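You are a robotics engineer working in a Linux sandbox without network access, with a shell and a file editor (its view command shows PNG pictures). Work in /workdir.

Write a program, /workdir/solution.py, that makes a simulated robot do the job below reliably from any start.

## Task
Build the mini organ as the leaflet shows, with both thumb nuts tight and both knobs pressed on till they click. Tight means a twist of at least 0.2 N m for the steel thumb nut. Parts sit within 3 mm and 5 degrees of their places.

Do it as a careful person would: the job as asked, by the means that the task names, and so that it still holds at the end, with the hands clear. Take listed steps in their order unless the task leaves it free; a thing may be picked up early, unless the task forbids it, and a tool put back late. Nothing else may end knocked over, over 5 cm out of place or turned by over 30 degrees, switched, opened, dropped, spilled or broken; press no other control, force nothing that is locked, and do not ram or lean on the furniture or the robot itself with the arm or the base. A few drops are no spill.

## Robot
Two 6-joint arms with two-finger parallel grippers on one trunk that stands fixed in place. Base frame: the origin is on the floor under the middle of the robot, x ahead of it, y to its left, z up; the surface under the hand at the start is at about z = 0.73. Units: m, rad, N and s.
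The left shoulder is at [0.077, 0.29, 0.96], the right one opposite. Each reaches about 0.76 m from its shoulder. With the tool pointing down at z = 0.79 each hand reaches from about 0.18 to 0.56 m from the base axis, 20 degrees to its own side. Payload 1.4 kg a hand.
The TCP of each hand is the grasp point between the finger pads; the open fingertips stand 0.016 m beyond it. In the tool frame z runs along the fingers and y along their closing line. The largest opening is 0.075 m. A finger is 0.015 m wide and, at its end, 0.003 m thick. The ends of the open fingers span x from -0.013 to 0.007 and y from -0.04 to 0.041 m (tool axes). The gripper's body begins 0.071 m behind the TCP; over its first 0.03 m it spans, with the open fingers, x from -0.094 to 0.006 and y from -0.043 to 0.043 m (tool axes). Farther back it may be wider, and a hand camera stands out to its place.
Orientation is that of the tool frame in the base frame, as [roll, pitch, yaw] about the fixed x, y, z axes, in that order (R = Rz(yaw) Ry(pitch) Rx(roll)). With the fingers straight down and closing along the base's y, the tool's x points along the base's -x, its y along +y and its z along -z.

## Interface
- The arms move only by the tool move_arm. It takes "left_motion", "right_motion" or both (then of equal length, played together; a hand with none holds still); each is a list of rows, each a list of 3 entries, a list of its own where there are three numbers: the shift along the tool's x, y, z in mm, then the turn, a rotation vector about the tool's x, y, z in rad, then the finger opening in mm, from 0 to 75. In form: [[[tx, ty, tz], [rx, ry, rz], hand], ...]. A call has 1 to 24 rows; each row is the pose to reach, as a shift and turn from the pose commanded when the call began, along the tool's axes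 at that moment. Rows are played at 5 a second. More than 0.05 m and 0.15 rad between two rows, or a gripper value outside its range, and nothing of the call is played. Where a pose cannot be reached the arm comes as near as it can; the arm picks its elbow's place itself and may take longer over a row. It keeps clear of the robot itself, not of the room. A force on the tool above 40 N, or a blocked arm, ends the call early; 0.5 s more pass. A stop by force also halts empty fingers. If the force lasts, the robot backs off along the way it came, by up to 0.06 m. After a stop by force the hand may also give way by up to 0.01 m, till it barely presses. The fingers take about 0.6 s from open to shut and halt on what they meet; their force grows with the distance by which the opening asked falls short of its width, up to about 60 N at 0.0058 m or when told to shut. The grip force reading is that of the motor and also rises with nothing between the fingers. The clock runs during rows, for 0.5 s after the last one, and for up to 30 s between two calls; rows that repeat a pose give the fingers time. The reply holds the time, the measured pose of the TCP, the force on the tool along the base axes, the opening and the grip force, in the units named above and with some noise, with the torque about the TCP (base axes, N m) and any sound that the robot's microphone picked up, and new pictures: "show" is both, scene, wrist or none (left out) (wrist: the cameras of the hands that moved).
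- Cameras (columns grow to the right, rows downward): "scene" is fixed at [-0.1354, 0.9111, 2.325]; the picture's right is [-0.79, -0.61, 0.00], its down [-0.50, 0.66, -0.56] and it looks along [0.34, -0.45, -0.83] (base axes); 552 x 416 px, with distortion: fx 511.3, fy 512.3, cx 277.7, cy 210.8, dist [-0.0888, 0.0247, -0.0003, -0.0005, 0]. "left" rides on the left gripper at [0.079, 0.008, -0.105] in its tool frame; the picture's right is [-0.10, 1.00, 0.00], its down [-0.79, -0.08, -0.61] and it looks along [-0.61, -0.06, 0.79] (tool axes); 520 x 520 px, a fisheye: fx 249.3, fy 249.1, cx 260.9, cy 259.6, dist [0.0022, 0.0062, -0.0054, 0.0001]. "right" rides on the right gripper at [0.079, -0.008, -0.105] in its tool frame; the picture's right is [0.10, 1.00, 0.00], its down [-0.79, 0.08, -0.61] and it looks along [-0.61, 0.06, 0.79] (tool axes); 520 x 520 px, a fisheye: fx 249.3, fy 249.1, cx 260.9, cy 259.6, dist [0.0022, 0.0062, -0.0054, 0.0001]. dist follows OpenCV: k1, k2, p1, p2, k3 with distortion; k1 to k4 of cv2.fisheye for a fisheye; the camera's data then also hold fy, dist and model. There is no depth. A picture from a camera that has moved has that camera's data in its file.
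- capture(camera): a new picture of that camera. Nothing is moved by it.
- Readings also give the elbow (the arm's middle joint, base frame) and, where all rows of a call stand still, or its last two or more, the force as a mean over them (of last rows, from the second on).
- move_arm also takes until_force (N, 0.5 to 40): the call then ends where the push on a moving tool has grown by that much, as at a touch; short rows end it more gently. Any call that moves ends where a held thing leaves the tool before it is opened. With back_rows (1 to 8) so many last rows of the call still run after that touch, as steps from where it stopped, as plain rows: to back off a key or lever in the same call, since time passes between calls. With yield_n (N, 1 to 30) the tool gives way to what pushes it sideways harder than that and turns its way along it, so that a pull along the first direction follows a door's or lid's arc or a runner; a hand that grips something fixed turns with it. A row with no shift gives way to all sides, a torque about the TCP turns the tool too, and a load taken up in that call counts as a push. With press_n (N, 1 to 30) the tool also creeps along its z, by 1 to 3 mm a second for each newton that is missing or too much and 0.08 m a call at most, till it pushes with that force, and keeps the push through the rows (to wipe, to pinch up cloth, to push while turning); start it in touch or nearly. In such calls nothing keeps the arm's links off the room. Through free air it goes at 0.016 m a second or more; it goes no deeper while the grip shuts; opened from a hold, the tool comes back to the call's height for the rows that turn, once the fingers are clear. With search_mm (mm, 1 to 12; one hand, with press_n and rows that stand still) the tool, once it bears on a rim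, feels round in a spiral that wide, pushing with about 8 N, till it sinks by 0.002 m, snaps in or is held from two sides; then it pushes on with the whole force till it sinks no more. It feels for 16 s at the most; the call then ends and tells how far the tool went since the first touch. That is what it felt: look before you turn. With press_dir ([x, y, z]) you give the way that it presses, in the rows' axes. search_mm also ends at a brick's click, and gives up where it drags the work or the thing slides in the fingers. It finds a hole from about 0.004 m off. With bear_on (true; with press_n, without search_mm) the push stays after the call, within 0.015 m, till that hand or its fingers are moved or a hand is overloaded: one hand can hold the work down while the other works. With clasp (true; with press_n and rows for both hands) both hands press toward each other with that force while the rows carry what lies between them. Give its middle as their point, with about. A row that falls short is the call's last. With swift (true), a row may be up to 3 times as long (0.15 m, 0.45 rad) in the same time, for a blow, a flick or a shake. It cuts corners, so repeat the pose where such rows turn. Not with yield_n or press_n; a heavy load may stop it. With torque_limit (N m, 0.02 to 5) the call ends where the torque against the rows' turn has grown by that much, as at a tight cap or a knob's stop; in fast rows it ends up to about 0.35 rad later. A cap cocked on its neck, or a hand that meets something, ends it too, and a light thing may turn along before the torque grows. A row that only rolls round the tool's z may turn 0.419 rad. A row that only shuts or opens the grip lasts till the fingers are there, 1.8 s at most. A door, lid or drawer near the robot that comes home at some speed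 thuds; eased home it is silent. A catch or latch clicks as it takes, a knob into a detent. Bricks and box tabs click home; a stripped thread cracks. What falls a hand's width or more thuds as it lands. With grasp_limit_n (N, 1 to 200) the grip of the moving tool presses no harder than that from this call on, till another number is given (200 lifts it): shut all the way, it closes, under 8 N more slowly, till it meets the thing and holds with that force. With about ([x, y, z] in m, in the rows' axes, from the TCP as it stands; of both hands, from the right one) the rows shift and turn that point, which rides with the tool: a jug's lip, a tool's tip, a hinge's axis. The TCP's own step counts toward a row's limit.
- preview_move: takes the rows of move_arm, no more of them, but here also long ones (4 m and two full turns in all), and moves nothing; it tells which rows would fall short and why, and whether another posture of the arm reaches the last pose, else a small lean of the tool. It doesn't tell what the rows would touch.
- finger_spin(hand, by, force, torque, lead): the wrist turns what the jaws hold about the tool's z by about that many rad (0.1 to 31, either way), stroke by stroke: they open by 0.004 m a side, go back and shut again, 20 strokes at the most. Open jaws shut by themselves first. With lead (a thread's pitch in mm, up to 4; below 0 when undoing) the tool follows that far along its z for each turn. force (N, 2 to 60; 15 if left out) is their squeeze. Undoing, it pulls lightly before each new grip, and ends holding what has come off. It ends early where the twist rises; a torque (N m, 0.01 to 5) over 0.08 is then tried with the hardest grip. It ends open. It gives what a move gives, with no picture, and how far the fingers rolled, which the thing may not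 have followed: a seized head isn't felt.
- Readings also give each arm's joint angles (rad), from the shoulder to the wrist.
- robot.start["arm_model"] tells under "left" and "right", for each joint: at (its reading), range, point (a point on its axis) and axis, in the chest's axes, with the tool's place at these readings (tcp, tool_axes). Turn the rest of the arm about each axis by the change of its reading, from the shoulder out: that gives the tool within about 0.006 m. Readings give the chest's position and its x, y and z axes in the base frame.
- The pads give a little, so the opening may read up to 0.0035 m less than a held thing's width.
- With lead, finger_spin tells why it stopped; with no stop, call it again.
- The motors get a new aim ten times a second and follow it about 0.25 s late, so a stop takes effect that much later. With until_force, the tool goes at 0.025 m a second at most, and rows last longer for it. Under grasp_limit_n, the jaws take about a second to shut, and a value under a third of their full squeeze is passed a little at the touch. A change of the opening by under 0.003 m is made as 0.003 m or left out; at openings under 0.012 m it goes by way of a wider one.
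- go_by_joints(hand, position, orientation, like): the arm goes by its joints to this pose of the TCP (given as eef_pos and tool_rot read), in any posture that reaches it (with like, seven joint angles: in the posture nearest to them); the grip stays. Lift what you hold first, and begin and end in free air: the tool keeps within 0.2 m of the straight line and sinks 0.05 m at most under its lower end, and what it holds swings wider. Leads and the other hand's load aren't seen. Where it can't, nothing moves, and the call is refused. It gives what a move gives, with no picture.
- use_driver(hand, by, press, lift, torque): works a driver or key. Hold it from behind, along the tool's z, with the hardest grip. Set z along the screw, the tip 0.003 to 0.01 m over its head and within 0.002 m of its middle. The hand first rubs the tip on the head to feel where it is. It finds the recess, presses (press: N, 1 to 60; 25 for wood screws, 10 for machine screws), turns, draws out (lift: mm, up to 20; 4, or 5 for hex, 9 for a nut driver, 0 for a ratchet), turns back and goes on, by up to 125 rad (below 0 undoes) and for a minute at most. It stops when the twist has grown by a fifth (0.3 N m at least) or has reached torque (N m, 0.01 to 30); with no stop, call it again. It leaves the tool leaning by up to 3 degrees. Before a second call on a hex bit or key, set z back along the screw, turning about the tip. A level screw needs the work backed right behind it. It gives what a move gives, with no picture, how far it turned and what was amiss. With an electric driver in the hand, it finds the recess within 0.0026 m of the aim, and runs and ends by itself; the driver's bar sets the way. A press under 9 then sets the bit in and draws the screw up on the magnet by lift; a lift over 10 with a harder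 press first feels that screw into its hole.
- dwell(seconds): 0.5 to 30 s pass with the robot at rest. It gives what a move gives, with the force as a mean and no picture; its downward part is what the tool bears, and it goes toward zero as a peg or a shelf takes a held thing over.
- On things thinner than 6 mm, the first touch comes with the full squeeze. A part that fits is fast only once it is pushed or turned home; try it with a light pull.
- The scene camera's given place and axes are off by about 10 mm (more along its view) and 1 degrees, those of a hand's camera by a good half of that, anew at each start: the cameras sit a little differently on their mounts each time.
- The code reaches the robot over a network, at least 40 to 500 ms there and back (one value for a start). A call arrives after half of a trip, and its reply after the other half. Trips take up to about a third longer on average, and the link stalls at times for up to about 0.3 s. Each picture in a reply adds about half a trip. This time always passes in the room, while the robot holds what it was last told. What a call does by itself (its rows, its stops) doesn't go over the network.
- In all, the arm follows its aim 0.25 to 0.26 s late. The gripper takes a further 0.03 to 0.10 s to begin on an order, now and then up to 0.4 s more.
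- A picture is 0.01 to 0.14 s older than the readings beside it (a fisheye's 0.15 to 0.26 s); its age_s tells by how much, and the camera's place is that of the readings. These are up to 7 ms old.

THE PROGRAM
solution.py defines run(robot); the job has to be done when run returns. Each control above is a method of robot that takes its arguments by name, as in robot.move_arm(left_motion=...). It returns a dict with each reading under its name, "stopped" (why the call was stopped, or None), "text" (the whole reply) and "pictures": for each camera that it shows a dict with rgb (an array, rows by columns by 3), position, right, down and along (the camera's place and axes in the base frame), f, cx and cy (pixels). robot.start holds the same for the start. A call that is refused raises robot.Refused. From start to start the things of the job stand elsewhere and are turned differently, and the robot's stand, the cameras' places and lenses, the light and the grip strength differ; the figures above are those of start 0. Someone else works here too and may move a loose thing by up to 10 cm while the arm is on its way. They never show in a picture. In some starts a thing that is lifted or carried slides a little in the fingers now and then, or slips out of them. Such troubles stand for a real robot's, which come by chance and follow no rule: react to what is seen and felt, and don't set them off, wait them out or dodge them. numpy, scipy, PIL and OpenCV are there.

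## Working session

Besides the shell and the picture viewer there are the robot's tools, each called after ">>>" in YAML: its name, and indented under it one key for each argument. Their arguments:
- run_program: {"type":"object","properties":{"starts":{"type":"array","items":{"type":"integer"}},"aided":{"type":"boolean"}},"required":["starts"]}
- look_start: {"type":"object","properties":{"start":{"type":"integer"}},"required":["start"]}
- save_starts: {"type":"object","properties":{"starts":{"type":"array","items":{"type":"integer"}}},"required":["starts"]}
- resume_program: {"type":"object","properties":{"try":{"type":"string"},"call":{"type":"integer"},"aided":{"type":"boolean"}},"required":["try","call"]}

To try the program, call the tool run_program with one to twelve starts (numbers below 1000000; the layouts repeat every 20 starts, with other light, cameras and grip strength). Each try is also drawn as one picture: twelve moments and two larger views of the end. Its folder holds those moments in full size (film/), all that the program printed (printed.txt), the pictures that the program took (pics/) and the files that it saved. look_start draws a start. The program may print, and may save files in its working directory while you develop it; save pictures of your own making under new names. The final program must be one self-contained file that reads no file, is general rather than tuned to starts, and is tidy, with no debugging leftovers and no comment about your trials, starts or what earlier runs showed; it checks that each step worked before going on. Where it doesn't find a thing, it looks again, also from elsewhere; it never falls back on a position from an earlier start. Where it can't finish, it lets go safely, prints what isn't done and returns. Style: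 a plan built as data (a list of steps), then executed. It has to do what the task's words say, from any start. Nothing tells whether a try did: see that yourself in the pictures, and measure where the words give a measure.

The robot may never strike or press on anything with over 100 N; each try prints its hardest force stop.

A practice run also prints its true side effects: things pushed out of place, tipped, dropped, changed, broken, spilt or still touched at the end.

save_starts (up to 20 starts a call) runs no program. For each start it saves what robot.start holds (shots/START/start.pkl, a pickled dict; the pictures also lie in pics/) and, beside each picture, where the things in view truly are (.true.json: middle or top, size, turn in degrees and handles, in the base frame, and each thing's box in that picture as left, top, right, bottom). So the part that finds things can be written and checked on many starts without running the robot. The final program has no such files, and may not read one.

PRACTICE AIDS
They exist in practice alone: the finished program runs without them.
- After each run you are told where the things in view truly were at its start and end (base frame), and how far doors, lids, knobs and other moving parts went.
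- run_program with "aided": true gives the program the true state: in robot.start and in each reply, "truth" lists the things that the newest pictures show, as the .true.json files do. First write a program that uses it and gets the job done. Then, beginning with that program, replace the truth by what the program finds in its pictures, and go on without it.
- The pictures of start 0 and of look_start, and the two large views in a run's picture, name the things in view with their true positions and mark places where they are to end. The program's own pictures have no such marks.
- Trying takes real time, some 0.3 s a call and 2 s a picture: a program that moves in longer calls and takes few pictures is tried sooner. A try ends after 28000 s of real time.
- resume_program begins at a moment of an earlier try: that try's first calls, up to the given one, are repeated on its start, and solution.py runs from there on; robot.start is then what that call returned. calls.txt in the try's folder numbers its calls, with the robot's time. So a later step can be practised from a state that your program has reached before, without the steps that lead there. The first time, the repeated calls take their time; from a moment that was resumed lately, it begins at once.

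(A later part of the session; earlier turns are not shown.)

```bash
cd /workdir; ls; ls dev; wc -l src/*; cat dev/build.sh; cat dev/rec.py; cat dev/x3.py
```

```text
dev
pics
runs
shots
solution.py
src
src_012
start0
ba0.py
build.sh
cal.pkl
cal0.py
cal1.py
cal2.py
cal3.py
cam.py
col.py
core.py
dims.py
e1.py
ed.py
edit1.py
edit2.py
exlib.py
f1.py
f2.py
f3.py
f4.py
f5.py
f6.py
fing.py
fing2.py
fitcase.py
fitcase2.py
lg.py
mock.py
mont.py
n.sh
nut.py
p1.py
p2.py
poses11.pkl
poses11b.pkl
rec.py
t1.py
t10.py
t11.py
t12.py
t13.py
t14.py
t15.py
t2.py
t3.py
t4.py
t5.py
t6.py
t7.py
t8.py
t9.py
txt.py
v
v.py
w
w.py
x1.py
x2.py
x3.py
    15 src/00_head.py
   208 src/10_geometry.py
   148 src/20_things.py
   274 src/30_view.py
   210 src/40_belief.py
   344 src/50_scene.py
   181 src/60_motion.py
   280 src/70_grasps.py
    83 src/80_worker.py
   138 src/85_handling.py
   260 src/88_building.py
    46 src/90_plan.py
  2187 total
#!/bin/bash
# usage: build.sh [experiment file]
cd /workdir
if [ -z "$1" ]; then cat src/[0-9]*.py | grep -v '^ *note(' > solution.py; else cat src/[0-9]*.py dev/rec.py dev/$1 > solution.py; fi
python -m py_compile solution.py && rm -rf __pycache__ && wc -l solution.py

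# ================= development recorder
import os as _os, pickle as _pk, time as _time, traceback as _tb
np.set_printoptions(precision=1, suppress=True, linewidth=200)
cv2.setNumThreads(1)
try:
    import ctypes as _ct
        for _n in ('scipy_openblas_set_num_threads64_', 'scipy_openblas_set_num_threads', 'openblas_set_num_threads'):
            if hasattr(_ct.CDLL(_l), _n): getattr(_ct.CDLL(_l), _n)(1)
except Exception: pass
class Rec:
    me = None
    def __init__(s, robot):
        s.r, s.start, s.Refused, s.n, s.t, s.picn = robot, robot.start, robot.Refused, 0, robot.start.get('t', 0), {'left': 0, 'right': 0}
        s.f = open('rec.pkl', 'wb'); s.txt = open('notes.txt', 'w'); Rec.me = s; s.put('start', {}, robot.start)
    def put(s, name, kw, d):
        d = dict(d); pics = d.get('pictures') or {}
        for k in pics: s.picn[k] = s.n
        d['pictures'] = {k: dict(v, rgb=cv2.imencode('.png', v['rgb'])[1]) for k, v in pics.items()}
        s.t = d.get('t', s.t); _pk.dump(('call', s.n, name, kw, d), s.f); s.f.flush()
        if d.get('stopped') or 'as far as' in d.get('text', ''): note('STOP', name, d.get('stopped'), d['text'][:200].replace('\n', ' | '))
        for line in d.get('text', '').split('\n'):
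            if 'heard' in line: note('SOUND', line[:150])
    def __getattr__(s, name):
        if name.startswith('__'): raise AttributeError(name)
        def call(**kw):
            d = getattr(s.r, name)(**kw); s.n += 1; s.put(name, kw, d); return d
        return call
def note(*a):
    if Rec.me: print('%3d %5.0f' % (Rec.me.n, Rec.me.t), *a, file=Rec.me.txt, flush=True)
    else: print(*a)
class _P(_pk.Pickler):
    def persistent_id(s, o):
        if o is Rec.me and o is not None: return ('robot',)
        if isinstance(o, type) and globals().get(o.__name__) is o: return ('cls', o.__name__)
def unsnap(path, robot):
    class U(_pk.Unpickler):
        def persistent_load(s, p): return robot if p[0] == 'robot' else globals()[p[1]]
    return U(open(path, 'rb')).load()
def snap(w, extra=None):
    with open('snap_%04d.pkl' % Rec.me.n, 'wb') as f: _P(f).dump((w, extra))
_look = Watcher.look
def _look2(self, arm, *a, **k):
    t0 = _time.process_time(); before = list(self.scene.things); look = _look(self, arm, *a, **k)
    ms = [dict(kind=t.kind, parent=getattr(t.parent, 'kind', t.parent and 'hand'), ok=look.believable(t.kind, m), pose=m.pose, step=m.step, uv=m.search_lines()[0] if len(m.index) else [], hits=getattr(m, 'hits', []),
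               sc=[m.edges, m.paint, m.clear, m.holes, m.shown, m.surprise]) for t, m in look.matches.items()]
    if before != self.scene.things: note('things +', [t.kind for t in self.scene.things if t not in before], '-', [t.kind for t in before if t not in self.scene.things])
    if Rec.me: _pk.dump(('look', Rec.me.picn[arm.name], arm.name, ms, dict(camera=arm.camera, tool=arm.pose, gap=arm.gap, errors=arm.errors.copy(), things=[(t.kind, t.pose, getattr(t.parent, 'kind', t.parent and 'hand')) for t in self.scene.things], cpu=_time.process_time() - t0)), Rec.me.f)
    return look
Watcher.look = _look2
START = int((_os.getcwd().split('start') + ['0'])[1].split('_')[0] or 0)
def run(robot):
    r = Rec(robot)
    try: experiment(r)
    except Exception: note(_tb.format_exc()); print(_tb.format_exc()[-400:])
    note('end cpu', _time.process_time()); r.f.close(); print('calls', r.n, 't', r.t, 'cpu %.0f' % _time.process_time())
ROLL_STEP={1:.3,12:.14,14:.3,0:.3,4:.2,5:.3,6:.3}.get(START%20,.3);NUT_GRIP={1:10,12:20,14:20,0:35,4:10,5:15,6:15}.get(START%20,15)
KEYS=[(k,shift(-14.1,WHITE_PLACES[n],20)) for k,ns in (('C/F key',(0,3)),('D/G/A key',(1,4,5)),('E/B key',(2,6)),('high C key',(7,))) for n in ns]+[('black key',shift(9.3,y,20)) for y in BLACK_PLACES]
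def experiment(r):
    w = Builder(r); w.survey(); snap(w);w.bring_near();snap(w)
    B=('board',shift(72,0,16.2));S=('strip',shift(-29,0,12));C=('cover',shift(61.2,0,42.8));N=[('nut',shift(61.2,s*106,54.8)) for s in(1,-1)];K=[('knob',shift(72,s*35,56.6)) for s in (1,-1)]
    steps={3:KEYS[5:8],18:KEYS[5:8],7:[B,S]+KEYS[:8]}.get(START%20,[C]+N[::1 if START%2 else -1])
    for k,s in steps:
        for _ in range(2):
            if r.t>430: return
            try: {'nut':w.screw_on,'knob':w.press_on}.get(k,w.insert)(k,s);break
            except Stuck as e: note('STUCK',e);w.free_hands()
        snap(w)
```

```bash
cd /workdir; cat src/88* src/90*
```

```text
# ---------------------------------------------------------------- building

class Builder(Handler):
    """Fits the parts into the case."""

    # How far over its seat a part first meets the pins that guide it, and where these enter it.
    ENTRIES = {'board': (7, [(0, 66, 0), (0, -66, 0)]), 'strip': (3.5, [(0, 85, 0), (0, -85, 0)]),
               **dict.fromkeys(WHITE_KEYS, (21, [(58.1, 0, 0), (-51.9, 0, 0)])), 'black key': (21, [(34.7, 0, 0), (-46, 0, 0)]),
               'cover': (23, [(0, STUD_Y, 0), (0, -STUD_Y, 0)]), 'nut': (8, [(0, 0, 0)]), 'knob': (9.5, [(0, 0, 0)])}
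    # Where a part is aimed, from its seat, each time that it has not gone on.
    AIMS = [(0, 0), (0, 0), (1.1, 0), (-1.1, 0), (0, 1.1), (0, -1.1)]
    SEATED = spread((0.5, 0.5, 1.5), 0.7)
    # The height at which a nut meets its thread, the opening that clears it, and the twist aimed at (N m).
    THREAD, AROUND_NUT, TIGHT = 5., 38., 0.38

    def clear_way(self, thing, place):
        """Puts aside all that lies between a thing and a place, the largest first, and tells whether that worked."""
        for _ in range(14):
            self.search_after_loss()
            others = sorted(self.planner.in_the_way(thing, place), key=lambda other: -other.shape.radius)
            move = next(filter(None, (self.choose([other], None, [self.planner.swept(thing, place)]) for other in others)), None)
            if not move:
                return not others
            if self.pick(move):
                self.put(move)
        return False

    def bring_near(self):
        """Draws the case to where both hands can work on it from above, if there is room for that."""
        place = self.planner.handy_place()
        note('handy', place[:2, 3], 'from', self.scene.case.pose[:2, 3])
        for _ in range(3):
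            if length((place - self.scene.case.pose)[:2, 3]) > 9 and self.clear_way(self.scene.case, place):
                move = self.planner.plan_pull(place)
                if move and self.pick(move):
                    self.pull(move)

    def choose(self, things, seat, reserved=()):
        move = None
        for thing in things:
            move = self.planner.plan(thing, seat, reserved, move.cost if move else np.inf) or move
        note('PLAN', move and (move.thing.kind, move.thing.pose[:2, 3].round().tolist(), move.arm.name, 'cost %.1f' % move.cost, apply(move.grasp.tool, (0, 0, 16)).round().tolist(), 'pitch %.0f' % (np.arcsin(-move.grasp.tool[2, 0]) / DEG), move.place is not None and move.place[:2, 3].round().tolist()))
        return move

    def fetch(self, part, seat):
        """Takes up a part so that it can be seated, and tells how. One out of reach is looked at, then raked nearer."""
        looked = False
        for _ in range(10):
            things = self.find(part)
            move = self.choose(things, seat)
            if not move and not looked:
                self.look_closely(things[0])
                looked = True
            elif not move:
                move = self.planner.plan_rake(things[0])
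                note('RAKE', move and move.place[:2, 3])
                if not move or not self.clear_way(move.thing, move.place):
                    self.search(self.scene.mat.tour(), lambda: self.scene.loose(part) != things)
                    raise Stuck(f'the {part} cannot be reached')
                self.rake(move)
            elif self.pick(move):
                if move.place is None:
                    return move
                self.put(move)
        raise Stuck(f'the {part} could not be taken up')

    def over_seat(self, move, height, aim=(0, 0)):
        return self.scene.case.pose @ shift(*aim, height) @ move.seat

    def misfit(self, move):
        """Where the thing's holes are, from their places on the seat, along the axes of the case."""
        return apply(inverse(self.scene.case.pose) @ move.thing.pose - move.seat, self.ENTRIES[move.thing.kind][1])

    def bring_over(self, part, seat):
        """Fetches a part and holds it well over its seat."""
        move = self.fetch(part, seat)
        look = self.carry(move, move.arm.travel, self.over_seat(move, self.ENTRIES[part][0] + 28))
        if move.thing not in look.found or length(self.misfit(move)[0, :2]) > 20:
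            look = self.carry(move, move.arm.travel, self.over_seat(move, self.ENTRIES[part][0] + 28, (-20, 0)))
        if (abs(self.slide(move)) > spread((12, 5, 7), 10)).any():
            raise Stuck(f'the {part} has slid in the fingers')
        return move

    def set_on(self, move, goes_on):
        """Lines the held thing up just over its pins, and tries one aim after the other till it goes on."""
        kind = move.thing.kind
        for aim in self.AIMS:
            for height in (4, 3, 2.5, 2):
                self.carry(move, move.arm.go, self.over_seat(move, self.ENTRIES[kind][0] + height, aim))
                if abs(self.misfit(move)[:, :2] - aim).max() < (0.8 if kind in ROUND else 1.1):
                    break
            if goes_on(move, aim):
                return
            note('NOT ON', kind, self.misfit(move).ravel())
            move.arm.go(shift(z=self.ENTRIES[kind][0] + 7 - self.misfit(move)[:, 2].mean()) @ move.arm.pose, touching=True)
        raise Stuck(f'the {kind} does not go on')

    def lower(self, move, aim):
        """Lowers the held thing onto its pins, as far as the fingers have room, and tells whether it went down."""
        entry = self.ENTRIES[move.thing.kind][0]
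        held = move.grasp._replace(tool=inverse(move.thing.local))
        drop = min(self.planner.drop(move.thing, move.seat, held, np.arange(0, entry / 2, 1.5)), entry / 2)
        for height in [entry - 7] * (entry > 15) + [drop - 1]:
            self.carry(move, move.arm.go, self.over_seat(move, height, aim), touching=True)
            if self.misfit(move)[:, 2].max() > max(height, 0) + (5 if move.thing.kind == 'knob' or height > 5 else 3.2):
                return False
        return True

    def let_go(self, move):
        move.thing.pass_to(self.scene.case, move.seat, self.SEATED)
        move.arm.set_fingers(move.grasp.width + 4)

    def off_seat(self, move):
        """Raises the hand, and tells how far from its seat the thing is seen; endless if it is plainly not there."""
        move.arm.rise(show='wrist')
        look = self.look(move.arm, move.thing)
        match = look.matches.get(move.thing)
        note('SEATED', move.thing.kind, move.thing in look.found, offset(move.seat, move.thing.local) / spread(1, 1))
        return np.inf if match and match.shown > 0.5 and match.paint < 0.2 and match.edges < 0.45 else abs(self.misfit(move)).max()

    def press(self, move, force):
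        """Presses on top of a thing that has been let go, with the fingers shut."""
        arm, tool = move.arm, self.over_seat(move, 0) @ move.grasp.tool
        tips = apply(move.grasp.tool, (0, 0, FINGER_TIP))
        depth = 60 * (1 - move.thing.shape.entries(tips + 60 * UP, tips[None]).min().clip(0, 1))
        arm.set_fingers(0)
        arm.go(shift(z=depth + 16) @ tool)
        for push in (0, force, 0):
            arm.go(shift(z=depth) @ tool, push=-push * UP, touching=True)
        move.thing.pass_to(self.scene.case, move.seat, self.SEATED)

    def confirm(self, move):
        """Checks that a thing is on its seat. If it is not, it counts as loose again."""
        distance, thing = self.off_seat(move), move.thing
        if distance > 5:
            thing.pass_to(None, thing.pose, spread(2, 2))
            if np.isinf(distance):
                self.scene.forget(thing)
            raise Stuck(f'the {thing.kind} is not on its seat')

    def insert(self, part, seat):
        move = self.bring_over(part, seat)
        self.set_on(move, self.lower)
        self.let_go(move)
        if self.off_seat(move) > (4 if part == 'strip' else 2.5):
            self.press(move, 4)
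            self.confirm(move)
        move.thing.pass_to(self.scene.case, shift(z=(move.seat - move.thing.local)[2, 3]) @ move.thing.local, spread(0.4, 0.3))

    def press_on(self, seat):
        """Presses a knob onto its shaft till it clicks."""
        move = self.bring_over('knob', seat)
        arm = move.arm
        arm.sounds = ''
        self.set_on(move, self.lower)
        tool = shift(z=-1) @ arm.pose
        for force in (18, 27):
            if 'snap' not in arm.sounds:
                arm.go(tool, push=-force * UP)
                note('pushed', arm.reply[arm.name + '_contact_force'], arm.sounds)
        arm.go(tool, touching=True)
        self.let_go(move)
        for force in (22, 29):
            self.confirm(move)
            if 'snap' in arm.sounds:
                return
            self.press(move, force)
        self.confirm(move)
        if 'snap' not in arm.sounds:
            move.thing.pass_to(None, move.thing.pose, spread(1, 1))
            raise Stuck('the knob does not click')

    def set_nut_on(self, seat):
        """Sets a nut on the start of its thread. It first touches the cover, to learn at what height it hangs."""
        move = self.bring_over('nut', seat)
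        arm, beside = move.arm, (0, -24 * np.sign(seat[1, 3]))

        def touch(height, aim):
            arm.go(self.over_seat(move, height, aim) @ inverse(move.thing.local), touching=True)
            self.carry(move, arm.go, self.over_seat(move, height, aim), push=-2.5 * UP)
            note('touch', (inverse(self.scene.case.pose) @ arm.pose)[2, 3], arm.reply[arm.name + '_contact_force'])
            return (inverse(self.scene.case.pose) @ arm.pose)[2, 3]

        self.carry(move, arm.go, self.over_seat(move, 11, beside))
        level = touch(0, beside)
        link = carrier(inverse(move.thing.pose)) @ (move.thing.sway() - self.scene.case.sway())
        self.belief.observe(link[2:3], -self.misfit(move)[:, 2], np.array([0.3]))
        arm.go(shift(z=13) @ arm.pose)
        self.set_on(move, lambda _, aim: touch(self.THREAD, aim) - level < self.THREAD + 1.4)
        move.thing.pass_to(self.scene.case, shift(z=self.THREAD) @ seat, spread((0.3, 0.3, 1), 0.5))
        arm.go(arm.pose, touching=True)
        arm.set_fingers(self.AROUND_NUT)
        return move.thing

    def screw_on(self, seat):
        """Puts a nut on its stud, unless one is there, and turns it down stroke by stroke till it is tight."""
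        there = [thing for thing in self.scene.things if thing.parent is self.scene.case and thing.kind == 'nut'
                 and length((thing.local - seat)[:2, 3]) < 10]
        nut = there[0] if there else self.set_nut_on(seat)

        def tool_at(yaw, height=0.):
            return flat(*(self.scene.case.pose @ seat)[:3, 3], yaw) @ shift(z=height + 4 + FINGER_TIP) @ pointing(0, 0) @ shift(1.5)

        strokes = self.planner.plan_strokes(tool_at)
        if not strokes:
            raise Stuck('the nut cannot be reached for turning')
        arm, first, last = strokes
        note('STROKES', arm.name, first, last)
        if length(arm.miss(tool_at(first))) > 20 or lean(arm.pose) < 172 * DEG:
            self.give_way_to(arm)
            arm.opening = self.AROUND_NUT
            arm.travel(tool_at(first, 30), show='wrist')
            self.look(arm, nut)
            arm.go(tool_at(first, 18))
        height = self.THREAD
        for _ in range(int(60 / (first - last)) + 6):
            now = (first + last) / 2 + wrapped(heading(arm.pose) + np.pi - (first + last) / 2)
            arm.opening = self.AROUND_NUT
            arm.sweep([tool_at(yaw, 0.6 * height + 1) for yaw in steps_between(now, first, 0.3)], show='wrist')
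            height = self.nut_height(arm, nut, seat)
            arm.opening = 0
            if height > (first - last) / (2 * np.pi) + 0.65:
                arm.sweep([tool_at(yaw, 0.6 * height - 0.5) for yaw in steps_between(first, last, 0.3)], grasp_limit_n=15)
                note('stroke', 'twist %.2f gap %.1f' % (arm.twist, arm.gap), arm.miss(tool_at(last, 0.6 * height - 0.5)))
            elif self.tighten(arm, tool_at, first, last):
                arm.set_fingers(self.AROUND_NUT)
                arm.rise(show='wrist')
                self.look(arm, nut)
                return
        raise Stuck('the nut does not get tight')

    def nut_height(self, arm, nut, seat):
        """How far over its seat a nut stands on its stud."""
        for lift in (20, 40, 0):
            self.belief.loosen(nut, spread((0, 0, 1), 0))
            if nut in self.look(arm, nut).found and length((nut.local - seat)[:2, 3]) < 4:
                note('NUT', (nut.local - seat)[:3, 3], self.scene.case.pose[:2, 3], heading(self.scene.case.pose) / DEG)
                return float(np.clip((nut.local - seat)[2, 3], 0, self.THREAD + 1))
            note('NUT not seen')
            arm.go(shift(z=lift) @ arm.pose, show='wrist')
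        self.scene.forget(nut)
        raise Stuck('the nut has come off its stud')

    def tighten(self, arm, tool_at, first, last):
        """Turns slowly, with a hard grip and pressing the case down, and tells whether the twist got high enough."""
        push = -7 * UP
        arm.sweep([tool_at(first)], push=push, grasp_limit_n=55)
        free = arm.sweep([tool_at(yaw) for yaw in steps_between(first, max(first - 2.1, last + 0.6), 0.1)], push=push, torque_limit=0.2)
        note('slow', free, 'twist %.2f gap %.1f' % (arm.twist, arm.gap), arm.reply[arm.name + '_contact_force'])
        stop = heading(arm.pose) + np.pi
        for number in range(0 if free and arm.twist < 0.12 else 9):
            arm.sweep([tool_at(stop - 0.07 * (number + 1))], push=push)
            note('lean', 'twist %.2f gap %.1f' % (arm.twist, arm.gap), 'turned %.2f' % wrapped(stop - heading(arm.pose) - np.pi))
            if arm.twist > self.TIGHT or number > 1 and arm.twist < 0.1:
                break
        tight = arm.twist > self.TIGHT - 0.07 and arm.gap > 20
        arm.sweep([tool_at(heading(arm.pose) + np.pi)])
        return tight


# ---------------------------------------------------------------- the plan

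Step = namedtuple('Step', 'name action arguments')
ATTEMPTS = 4


def make_plan():
    """The steps of the leaflet, in its order."""
    notes = ['low C', 'D', 'E', 'F', 'G', 'A', 'B', 'high C']
    whites = {'C/F key': (0, 3), 'D/G/A key': (1, 4, 5), 'E/B key': (2, 6), 'high C key': (7,)}
    sides = (('left', 1), ('right', -1))
    return [
        Step('find the parts', Builder.survey, ()),
        Step('draw the case within reach', Builder.bring_near, ()),
        Step('lay the board in', Builder.insert, ('board', shift(SHAFT_X, 0, 16.2))),
        Step('lay the contact strip in', Builder.insert, ('strip', shift(-29, 0, 12))),
        Step('draw the case on, now that there is more room', Builder.bring_near, ()),
        *(Step(f'put the {notes[number]} key on its pins', Builder.insert, (part, shift(-14.1, WHITE_PLACES[number], 20)))
          for part, numbers in whites.items() for number in numbers),
        *(Step(f'put black key {number} on its pins', Builder.insert, ('black key', shift(9.3, y, 20)))
          for number, y in enumerate(BLACK_PLACES, 1)),
        Step('put the cover on', Builder.insert, ('cover', shift(STUD_X, 0, 42.8))),
        *(Step(f'screw the {name} thumb nut tight', Builder.screw_on, (shift(STUD_X, side * STUD_Y, 54.8),)) for name, side in sides),
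        *(Step(f'press the {name} knob on', Builder.press_on, (shift(SHAFT_X, side * SHAFT_Y, 56.6),)) for name, side in sides),
    ]


def attempt(robot, builder, step):
    """Tries a step a few times, each time with free hands, and tells whether it got done."""
    for _ in range(ATTEMPTS):
        try:
            builder.free_hands()
            step.action(builder, *step.arguments)
            return True
        except (Stuck, robot.Refused) as trouble:
            note('STUCK', trouble)
            print(f'Trouble with "{step.name}": {trouble}')
    return False


def run(robot):
    builder, plan = Builder(robot), make_plan()
    while plan and attempt(robot, builder, plan[0]):
        plan.pop(0)
    attempt(robot, builder, Step('take the hands away', Builder.give_way_to, (None,)))
    print('Not done: ' + '; '.join(step.name for step in plan) if plan else 'The organ is built.')
```

```bash
cd /workdir; cat src/60* src/80* src/85*
```

```text
# ---------------------------------------------------------------- moving an arm

WIDE_OPEN = 75.
TRAVEL_HEIGHT = MAT_TOP + 122
CHEST_FRONT, CHEST_TOP = 150., 840.


class Stuck(Exception):
    """Something that was tried has not worked."""


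class Arm(Hand):
    """A hand that can be moved. Goals are true poses of the tool; commands are what the robot is told.

    Each joint rests short of its command by a droop that changes slowly, by its friction and by what it pushes.
    """

    FRICTION = np.array([2.6, 5.9, 3., 2.5, 2., 2.8]) / 1000
    STIFFNESS = np.array([80, 80, 80, 10, 10, 10]) * 1000.
    MOST_ROWS = 22
    CORNERS = np.array([*itertools.product((-95, 7), (-48, 48), (-60, -150), [1]), (0, 30, 16, 1), (0, -30, 16, 1)])

    def __init__(self, robot, belief, name):
        super().__init__(belief, robot.start, name)
        self.robot, self.reply, self.sounds = robot, robot.start, ''
        self.command, self.opening = self.reading, WIDE_OPEN
        self.droop, self.trail = np.zeros(6), np.zeros(6)
        self.usable = (self.chain.limits + (0.02, -0.02)).T

    def strain(self, tools):
        """How awkward each of a stack of tool poses is; endless where it cannot be taken."""
        tools = np.reshape(tools, (-1, 4, 4))
        base, flange = (inverse(nudged(np.eye(4), self.errors[part])) for part in (self.BASE, self.FLANGE))
        joints = self.chain.solve(base @ tools @ flange) - self.joint_errors(self.chain.home)
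        spare = np.minimum(joints - self.chain.limits[:, 0], self.chain.limits[:, 1] - joints).min(1) - 0.04
        bent = joints[:, 2] - 0.61
        corners = tools @ np.c_[self.mount[:, 3], self.CORNERS.T]
        off_chest = np.hypot((corners[:, 0] - CHEST_FRONT).clip(0), (corners[:, 2] - CHEST_TOP).clip(0))
        off_shoulder = np.linalg.norm(apply(base, corners[:, :3, 0])[:, :2] - self.chain.points[0, :2], axis=1) - 80
        own_side = tools[:, 1, 3] * self.side + (tools[:, 0, 3] - 180).clip(50, 220)
        margins = np.array([spare / 0.15, bent / 0.4, (off_chest[:, 0] - 36) / 25, (off_chest.min(1) - 16) / 25, off_shoulder / 25, own_side / 100])
        return np.where((margins > 0).all(0), 3 * ((1 - margins).clip(0) ** 2).sum(0), np.inf)

    def joints_for(self, tool):
        """The joint readings at which the tool truly has a pose."""
        reading = tool @ inverse(self.pose) @ self.reading
        for _ in range(4):
            reading = reading @ inverse(self.corrected(reading, self.chain.solve(reading)[0])) @ tool
        return self.chain.solve(reading)[0]

    def trailing(self, trail, change):
        """How far friction keeps the joints behind their command, once that has changed by so much."""
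        full = self.FRICTION * np.sign(change)
        return full + (trail - full) * np.exp(-abs(change) / (1.5 * self.FRICTION))

    def yielding(self, joints, push):
        """How far the joints give while the fingertips push with a force."""
        tool, points, axes = self.chain.forward(joints)
        return np.cross(axes, apply(tool, (0, 0, FINGER_TIP - 5)) - points) @ push / self.STIFFNESS

    def take_reply(self, reply):
        """Takes in the readings, and tells whether the call ran to its end."""
        self.reply = reply
        self.sounds += str(reply.get('heard', ''))
        self.take_readings(reply)
        if reply['stopped'] or 'as far as' in reply['text']:
            self.command, self.trail, self.reply = self.reading, np.zeros(6), dict(reply, pictures={})
            return False
        return True

    def play(self, commands, touching=False, **options):
        """Sends one call of rows. Unless the hand may touch something, the droop is learnt from it."""
        steps = [offset(self.command, command) for command in commands]
        told = self.chain.solve([self.command] + commands)
        rows = [[step[:3].tolist(), step[3:].tolist(), float(self.opening)] for step in steps]
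        reply = self.robot.move_arm(**{self.name + '_motion': rows}, **options)
        self.command = pose(commands[-1][:3, 3], rot(rotvec(commands[-1])))
        if not self.take_reply(reply):
            return False
        for change in np.diff(told, axis=0):
            self.trail = self.trailing(self.trail, change)
        if not touching:
            surplus = told[-1] - self.chain.solve(self.reading)[0] - self.trail - self.droop
            self.droop = (self.droop + min(0.4 + length(told[-1] - told[0]), 0.8) * surplus).clip(-0.04, 0.04)
        return True

    def legs(self, start, end, pace):
        """Eased rows from one command to another, in pieces that fit into a call. The wrist keeps off the shoulder."""
        first, last = self.chain.solve([start, end])
        wrist = apply(inverse(self.chain.tool), self.chain.centre)
        spokes = [(apply(frame, wrist) - self.chain.points[0])[:2] for frame in (start, end)]
        errors = [offset(self.chain.forward(joints)[0], frame) for joints, frame in ((first, start), (last, end))]

        def between(share):
            frame = nudged(self.chain.forward(first + share * (last - first))[0], errors[0] + share * (errors[1] - errors[0]))
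            straight = start + share * (end - start)
            spoke = spokes[0] + share * (spokes[1] - spokes[0])
            least = min(length(spokes[0]) + share * (length(spokes[1]) - length(spokes[0])), 240)
            return shift(*apply(straight - frame, wrist)[:2] + unit(spoke) * max(least - length(spoke), 0), (straight - frame)[2, 3]) @ frame

        swing = 8 * max(length(offset(between(n / 8), between((n + 1) / 8))[3:]) for n in range(8))
        needed = np.pi / 2 * max(length((end - start)[:3, 3]) / pace, swing / 0.14)
        count = max(needed, min(1 + 3 * np.sqrt(needed), 10))
        pieces = int(np.ceil(count / self.MOST_ROWS))
        eased = (1 - np.cos(np.linspace(0, np.pi, int(np.ceil(count / pieces)) + 1)[1:])) / 2
        return [[between((piece + share) / pieces) for share in eased] for piece in range(pieces)]

    def go(self, *tools, push=(0, 0, 0), pace=40., touching=False, **options):
        """Goes through the poses, coming to rest at each, and tells whether nothing stopped it."""
        touching = touching or any(push)
        start, trail, rows = self.command, self.trail, []
        for tool in tools:
            wanted, told = self.joints_for(tool), self.chain.solve(start)[0]
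            aim, joints = wanted + self.droop + self.yielding(wanted, push), told
            for _ in range(8):
                joints = aim + self.trailing(trail, joints - told)
            end = self.chain.forward(joints.clip(*self.usable))[0]
            for leg in self.legs(start, end, pace):
                if len(rows + leg) > self.MOST_ROWS:
                    if not self.play(rows, touching):
                        return False
                    rows = []
                rows += leg
            start, trail = end, self.trailing(trail, joints - told)
        return self.play(rows + rows[-1:], touching, **options)

    def travel(self, tool, **options):
        """Goes to a pose by way of the free air over the table."""
        far = length((tool - self.pose)[:2, 3]) > 25 or length(offset(self.pose, tool)[3:]) > 0.2
        above = [shift(z=TRAVEL_HEIGHT - end[2, 3]) @ end for end in (self.pose, tool) if far and end[2, 3] < TRAVEL_HEIGHT - 12]
        return self.go(*above, tool, **options)

    def rise(self, **options):
        return self.go(shift(z=max(TRAVEL_HEIGHT - self.pose[2, 3], 10)) @ self.pose, **options)

    def miss(self, tool):
        """Where the fingertips are, from where a pose of the tool would have them."""
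        return apply(self.pose - tool, (0, 0, FINGER_TIP))

    def set_fingers(self, opening, **options):
        self.opening = min(opening, WIDE_OPEN)
        return self.play([self.command], touching=True, **options)

    def sweep(self, tools, push=(0, 0, 0), **options):
        """Lets the fingers come to their opening, then goes through poses close to each other without a rest."""
        commands, told, trail = [self.command], self.chain.solve(self.command)[0], self.trail
        for wanted in map(self.joints_for, tools):
            aim = wanted + self.droop + self.yielding(wanted, push)
            trail = self.trailing(trail, aim + trail - told)
            told = aim + trail
            commands.append(self.chain.forward(told.clip(*self.usable))[0])
        return self.play(commands + commands[-1:], touching=True, swift=True, **options)

    @property
    def twist(self):
        """The torque with which the hand turns something clockwise, in N m."""
        return self.reply[self.name + '_wrist_torque'][2]

    def picture(self):
        """The picture that came with the last move, or else a new one."""
        if self.name not in self.reply['pictures']:
            self.play([self.command], touching=True)
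            return self.robot.capture(camera=self.name)['pictures'][self.name]
        return self.reply['pictures'][self.name]

    def viewpoint(self, place, yaw):
        """A pose from which the camera looks down on a place, as nearly along the yaw as is easy."""
        options = list(itertools.product(range(-120, 241, 40), range(-20, 41, 10), range(-90, 91, 30)))
        tools = np.array([flat(*place[:2], MAT_TOP + 140 + max(pitch, 0), yaw + aside * DEG) @ shift(-back) @ pointing(0, pitch * DEG)
                          for back, pitch, aside in options])
        costs = self.strain(tools) + abs(np.array(options)) @ (1 / 100, 1 / 60, 1 / 60)
        sights = unit(np.einsum('nji,nj->ni', (tools @ self.mount)[:, :3, :3], (*place[:2], MAT_TOP) - (tools @ self.mount)[:, :3, 3]))
        costs += 10 * (0.8 - sights[:, 2]).clip(0)
        return tools[costs.argmin()] if np.isfinite(costs.min()) else None

    def park(self):
        rest = shift(270, self.side * 400, MAT_TOP + 200) @ pointing(self.side * 0.3, 0.15)
        if length((rest - self.pose)[:3, 3]) > 30:
            self.travel(rest)


# ---------------------------------------------------------------- looking around

class Watcher:
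    """Both arms, and what they know about the scene."""

    # Places to look at on each side, from the case as it is first found: ahead, outward, and the outward yaw.
    SURVEY = [(-60, 40, -20), (-110, 130, -70), (-100, 250, 0), (-90, 390, 50), (70, 390, 10), (70, 250, -30)]

    def __init__(self, robot):
        self.belief = Belief()
        self.scene = Scene(self.belief)
        self.arms = [Arm(robot, self.belief, name) for name in ('left', 'right')]

    def look(self, arm, target=None, search=False):
        """Learns from a picture. It is searched for all things if asked, and otherwise for those just lost."""
        look, known = Look(self.scene, arm, arm.picture()), len(self.scene.things)
        if arm.finger_views < 6 and arm.gap > WIDE_OPEN - 2:
            look.follow_fingers()
        look.follow_all(target)
        if not self.scene.case:
            look.discover_case()
        if search and self.scene.case:
            self.scene.mat.add(look.view, arm.camera)
            look.discover(PATCHES[1:])
        elif len(self.scene.things) < known:
            look.discover(self.scene.missing())
        return look

    def give_way_to(self, arm):
        for other in self.arms:
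            if other is not arm:
                other.park()

    def look_at(self, arm, place, yaw, search=True):
        tool = arm.viewpoint(place, yaw)
        if tool is not None:
            self.give_way_to(arm)
            arm.opening = WIDE_OPEN
            arm.travel(tool, show='wrist')
            self.look(arm, search=search)

    def survey(self):
        for y, x in itertools.product((30, 180, -150), (420, 520, 320)):
            if not self.scene.case:
                self.look_at(self.arms[y < 0], (x, y), 0, search=False)
        if not self.scene.case:
            raise Stuck('the case is not to be seen')
        middle = self.scene.case.pose[:2, 3]
        for arm in self.arms:
            for ahead, outward, yaw in self.SURVEY:
                self.look_at(arm, middle + (ahead, outward * arm.side), yaw * DEG * arm.side)
        self.scene.surveyed = True
        self.search(self.scene.mat.tour(), lambda: not self.scene.missing())

    def search(self, places, found):
        """Looks at one place after the other till the test is met."""
        for place in places:
            if not found():
                note('search', place, [p.kinds[0] for p in self.scene.missing()])
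                self.look_at(self.arms[int(place[1] < 0)], place, 0)

    def search_after_loss(self):
        """Looks around the place where a thing was last lost."""
        place, self.scene.last_loss = self.scene.last_loss, None
        if place is not None:
            self.search(place[:2] + [(0, 0), (60, 90), (-60, 90), (-60, -90), (60, -90)], lambda: not self.scene.missing())

    def look_closely(self, thing):
        thing.best_view = 0.
        self.search([thing.pose[:2, 3]], lambda: False)

    def find(self, part):
        """The loose things that are a certain part. If none is known, its look-alikes and then all places are looked at."""
        self.search_after_loss()
        for thing in sorted(self.scene.loose(), key=lambda thing: thing.best_view):
            if not self.scene.loose(part) and thing.part in look_alikes(part) and self.scene.surplus(thing.part) > 0:
                self.look_closely(thing)
        self.search(self.scene.mat.tour(), lambda: any(len(thing.failed_grasps) != 3 for thing in self.scene.loose(part)))
        if not self.scene.loose(part):
            raise Stuck(f'no {part} is to be seen')
        return self.scene.loose(part)


# ---------------------------------------------------------------- handling things

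class Handler(Watcher):
    """Takes things up and puts them down."""

    GRIPS = {'strip': 18, 'board': 40}

    def __init__(self, robot):
        super().__init__(robot)
        self.planner, self.last_move = Planner(self.scene, self.arms), None

    def approach(self, move):
        """Brings the open fingers to both sides of a thing; False if it is not as it was thought to be."""
        arm, thing, planned = move.arm, move.thing, move.thing.pose
        self.give_way_to(arm)
        arm.opening = WIDE_OPEN
        top = apply(planned, thing.shape.corners)[:, 2].max() - apply(planned @ move.taken, (0, 0, FINGER_TIP))[2]
        for height, way in ((HOVER, arm.travel), (min(top, 20) + 6, arm.go)):
            way(shift(z=height) @ thing.pose @ move.taken, show='wrist')
            found = thing in self.look(arm, thing).found
            note('pick', thing.kind, found, 'moved', offset(planned, thing.pose) / spread(1, 1), 'miss', arm.miss(shift(z=height) @ thing.pose @ move.taken))
            astray = length(arm.miss(shift(z=height) @ thing.pose @ move.taken)) > 0.3 * height + 6
            if not found or astray or (abs(offset(planned, thing.pose)) > spread(10, 12)).any():
                return False
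            arm.opening, room = self.planner.opening(thing, thing.pose, move.taken, move.grasp.width)
            if room < 5 and height == HOVER:
                arm.set_fingers(arm.opening)
        for _ in range(2):
            if abs(arm.miss(shift(z=height) @ thing.pose @ move.taken) @ arm.pose[:3, 1]) > 0.5 * room:
                arm.go(shift(z=height - 2) @ thing.pose @ move.taken)
        arm.go(thing.pose @ move.taken, touching=True)
        return length(arm.miss(thing.pose @ move.taken)) < 4

    def pick(self, move):
        """Takes hold of a thing, and tells whether that worked."""
        arm, thing, width = move.arm, move.thing, move.grasp.width
        if self.approach(move):
            origin = thing.pose
            arm.set_fingers(0, grasp_limit_n=self.GRIPS.get(thing.kind, 55))
            error = offset(arm.pose @ shift(z=FINGER_TIP), thing.pose @ move.taken @ shift(z=FINGER_TIP))
            note('shut', error / spread(1, 1), 'gap %.1f of %.1f' % (arm.gap, width), arm.reply[arm.name + '_grip_force'])
            if -4 < arm.gap - width < 2:
                slid = nudged(shift(z=FINGER_TIP), error * (1, 0, 1, 0, 1, 0)) @ shift(z=-FINGER_TIP)
                thing.pass_to(arm, slid @ inverse(move.grasp.tool), spread((0.7, 0.7, 1), 1))
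                self.last_move, thing.failed_grasps = move._replace(place=origin), []
                return True
            arm.set_fingers(max(arm.gap, width) + 7)
            self.belief.loosen(thing, Scene.FLAT)
        note('PICK FAILED', thing.kind)
        arm.rise()
        thing.best_view = 0.
        thing.failed_grasps.append(move.taken)
        if len(thing.failed_grasps) > 5 and thing in self.scene.loose():
            self.scene.forget(thing)
        return False

    def carry(self, move, way, frame, **options):
        """Moves the held thing to a pose in one of the arm's ways, and looks at it there."""
        arm, thing = move.arm, move.thing
        way(frame @ inverse(self.as_held(move)), show='wrist', **options)
        if arm.gap < move.grasp.width - 5:
            self.scene.forget(thing)
            raise Stuck(f'the {thing.part} has slipped out of the fingers')
        look = self.look(arm)
        note('carry', 'FT'[thing in look.found] + 'FT'[self.scene.case in look.found], offset(inverse(move.grasp.tool), thing.local) / spread(1, 1), *(['at', offset(self.scene.case.pose @ move.seat, thing.pose) / spread(1, 1)] if move.seat is not None else []))
        return look

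    @staticmethod
    def slide(move):
        """How the held thing has shifted and turned between the pads."""
        pads = shift(z=FINGER_TIP - 5)
        return offset(pads, move.thing.local @ move.grasp.tool @ pads)

    def as_held(self, move):
        """The thing's pose in the hand, without a wide swing, which setting it down undoes."""
        slide, pads = self.slide(move), shift(z=FINGER_TIP - 5)
        if length(slide[3:]) < 10 * DEG:
            return move.thing.local
        return pads @ shift(*slide[:3]) @ inverse(move.grasp.tool @ pads)

    def put(self, move):
        """Puts the held thing down on the mat. One that was toppled is let go leaning, and falls upright."""
        arm, thing, place = move.arm, move.thing, move.place @ move.grasp.rest
        self.carry(move, arm.travel, shift(z=45) @ place)
        arm.go(shift(z=-0.8) @ place @ inverse(self.as_held(move)), touching=True)
        resting, righted = arm.pose @ self.as_held(move) @ inverse(move.grasp.rest), move.grasp.outcome != thing.kind
        arm.set_fingers(self.planner.opening(thing, place, move.grasp.tool, move.grasp.width)[0])
        thing.kind, thing.best_view = move.grasp.outcome, 0. if righted else thing.best_view
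        thing.pass_to(None, flat(*resting[:2, 3], MAT_TOP, heading(resting)), Scene.FLAT if righted else spread((2, 2, 0.3), (0.3, 0.3, 2)))
        if righted:
            arm.go(arm.pose @ shift(z=-30))
        arm.rise(show='wrist')
        self.look(arm)

    def free_hands(self):
        """Puts down what is still held, and raises both hands."""
        move = self.last_move
        if move and move.thing.parent is move.arm and move.thing in self.scene.things:
            if move.thing is self.scene.case:
                self.leave_case(move)
            else:
                self.put(self.planner.plan_put([move._replace(cost=0)], [], []) or move)
        for arm in self.arms:
            if arm.pose[2, 3] < TRAVEL_HEIGHT - 15:
                arm.set_fingers(arm.gap + 6)
                arm.rise()

    def rake(self, move):
        arm, thing = move.arm, move.thing
        self.give_way_to(arm)
        arm.opening = WIDE_OPEN
        arm.travel(shift(z=HOVER) @ thing.pose @ move.taken, show='wrist')
        if thing in self.look(arm, thing).found:
            step = (move.place - thing.pose)[:2, 3]
            arm.go(thing.pose @ move.taken, touching=True)
            arm.go(shift(*step + 12 * unit(step)) @ thing.pose @ move.taken, pace=15, touching=True)
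            thing.pass_to(None, move.place, spread((6, 6, 0.3), (0.3, 0.3, 5)))
            arm.go(shift(*-6 * unit(step), 25) @ arm.pose)
            self.look_at(arm, move.place[:2, 3], 0)

    def pull(self, move):
        """Draws the case over the mat."""
        arm, case = move.arm, move.thing
        goal = move.place @ inverse(case.local)
        arm.go(goal, push=4 * unit((goal - arm.pose)[:3, 3]), pace=12)
        note('pulled', arm.miss(goal), offset(goal, arm.pose)[3:] / DEG, arm.reply[arm.name + '_contact_force'])
        arm.go(shift(*arm.miss(goal)[:2]) @ goal, touching=True)
        self.leave_case(move)

    def leave_case(self, move):
        arm, case = move.arm, move.thing
        case.pass_to(None, flat(*case.pose[:2, 3], MAT_TOP, heading(case.pose)), spread((5, 5, 0.2), (0.1, 0.1, 4)))
        arm.set_fingers(move.grasp.width + 10)
        arm.rise()
        self.look_at(arm, case.pose[:2, 3] - (40, 0), 0, search=False)
        note('case at', case.pose[:3, 3], heading(case.pose) / DEG)
```

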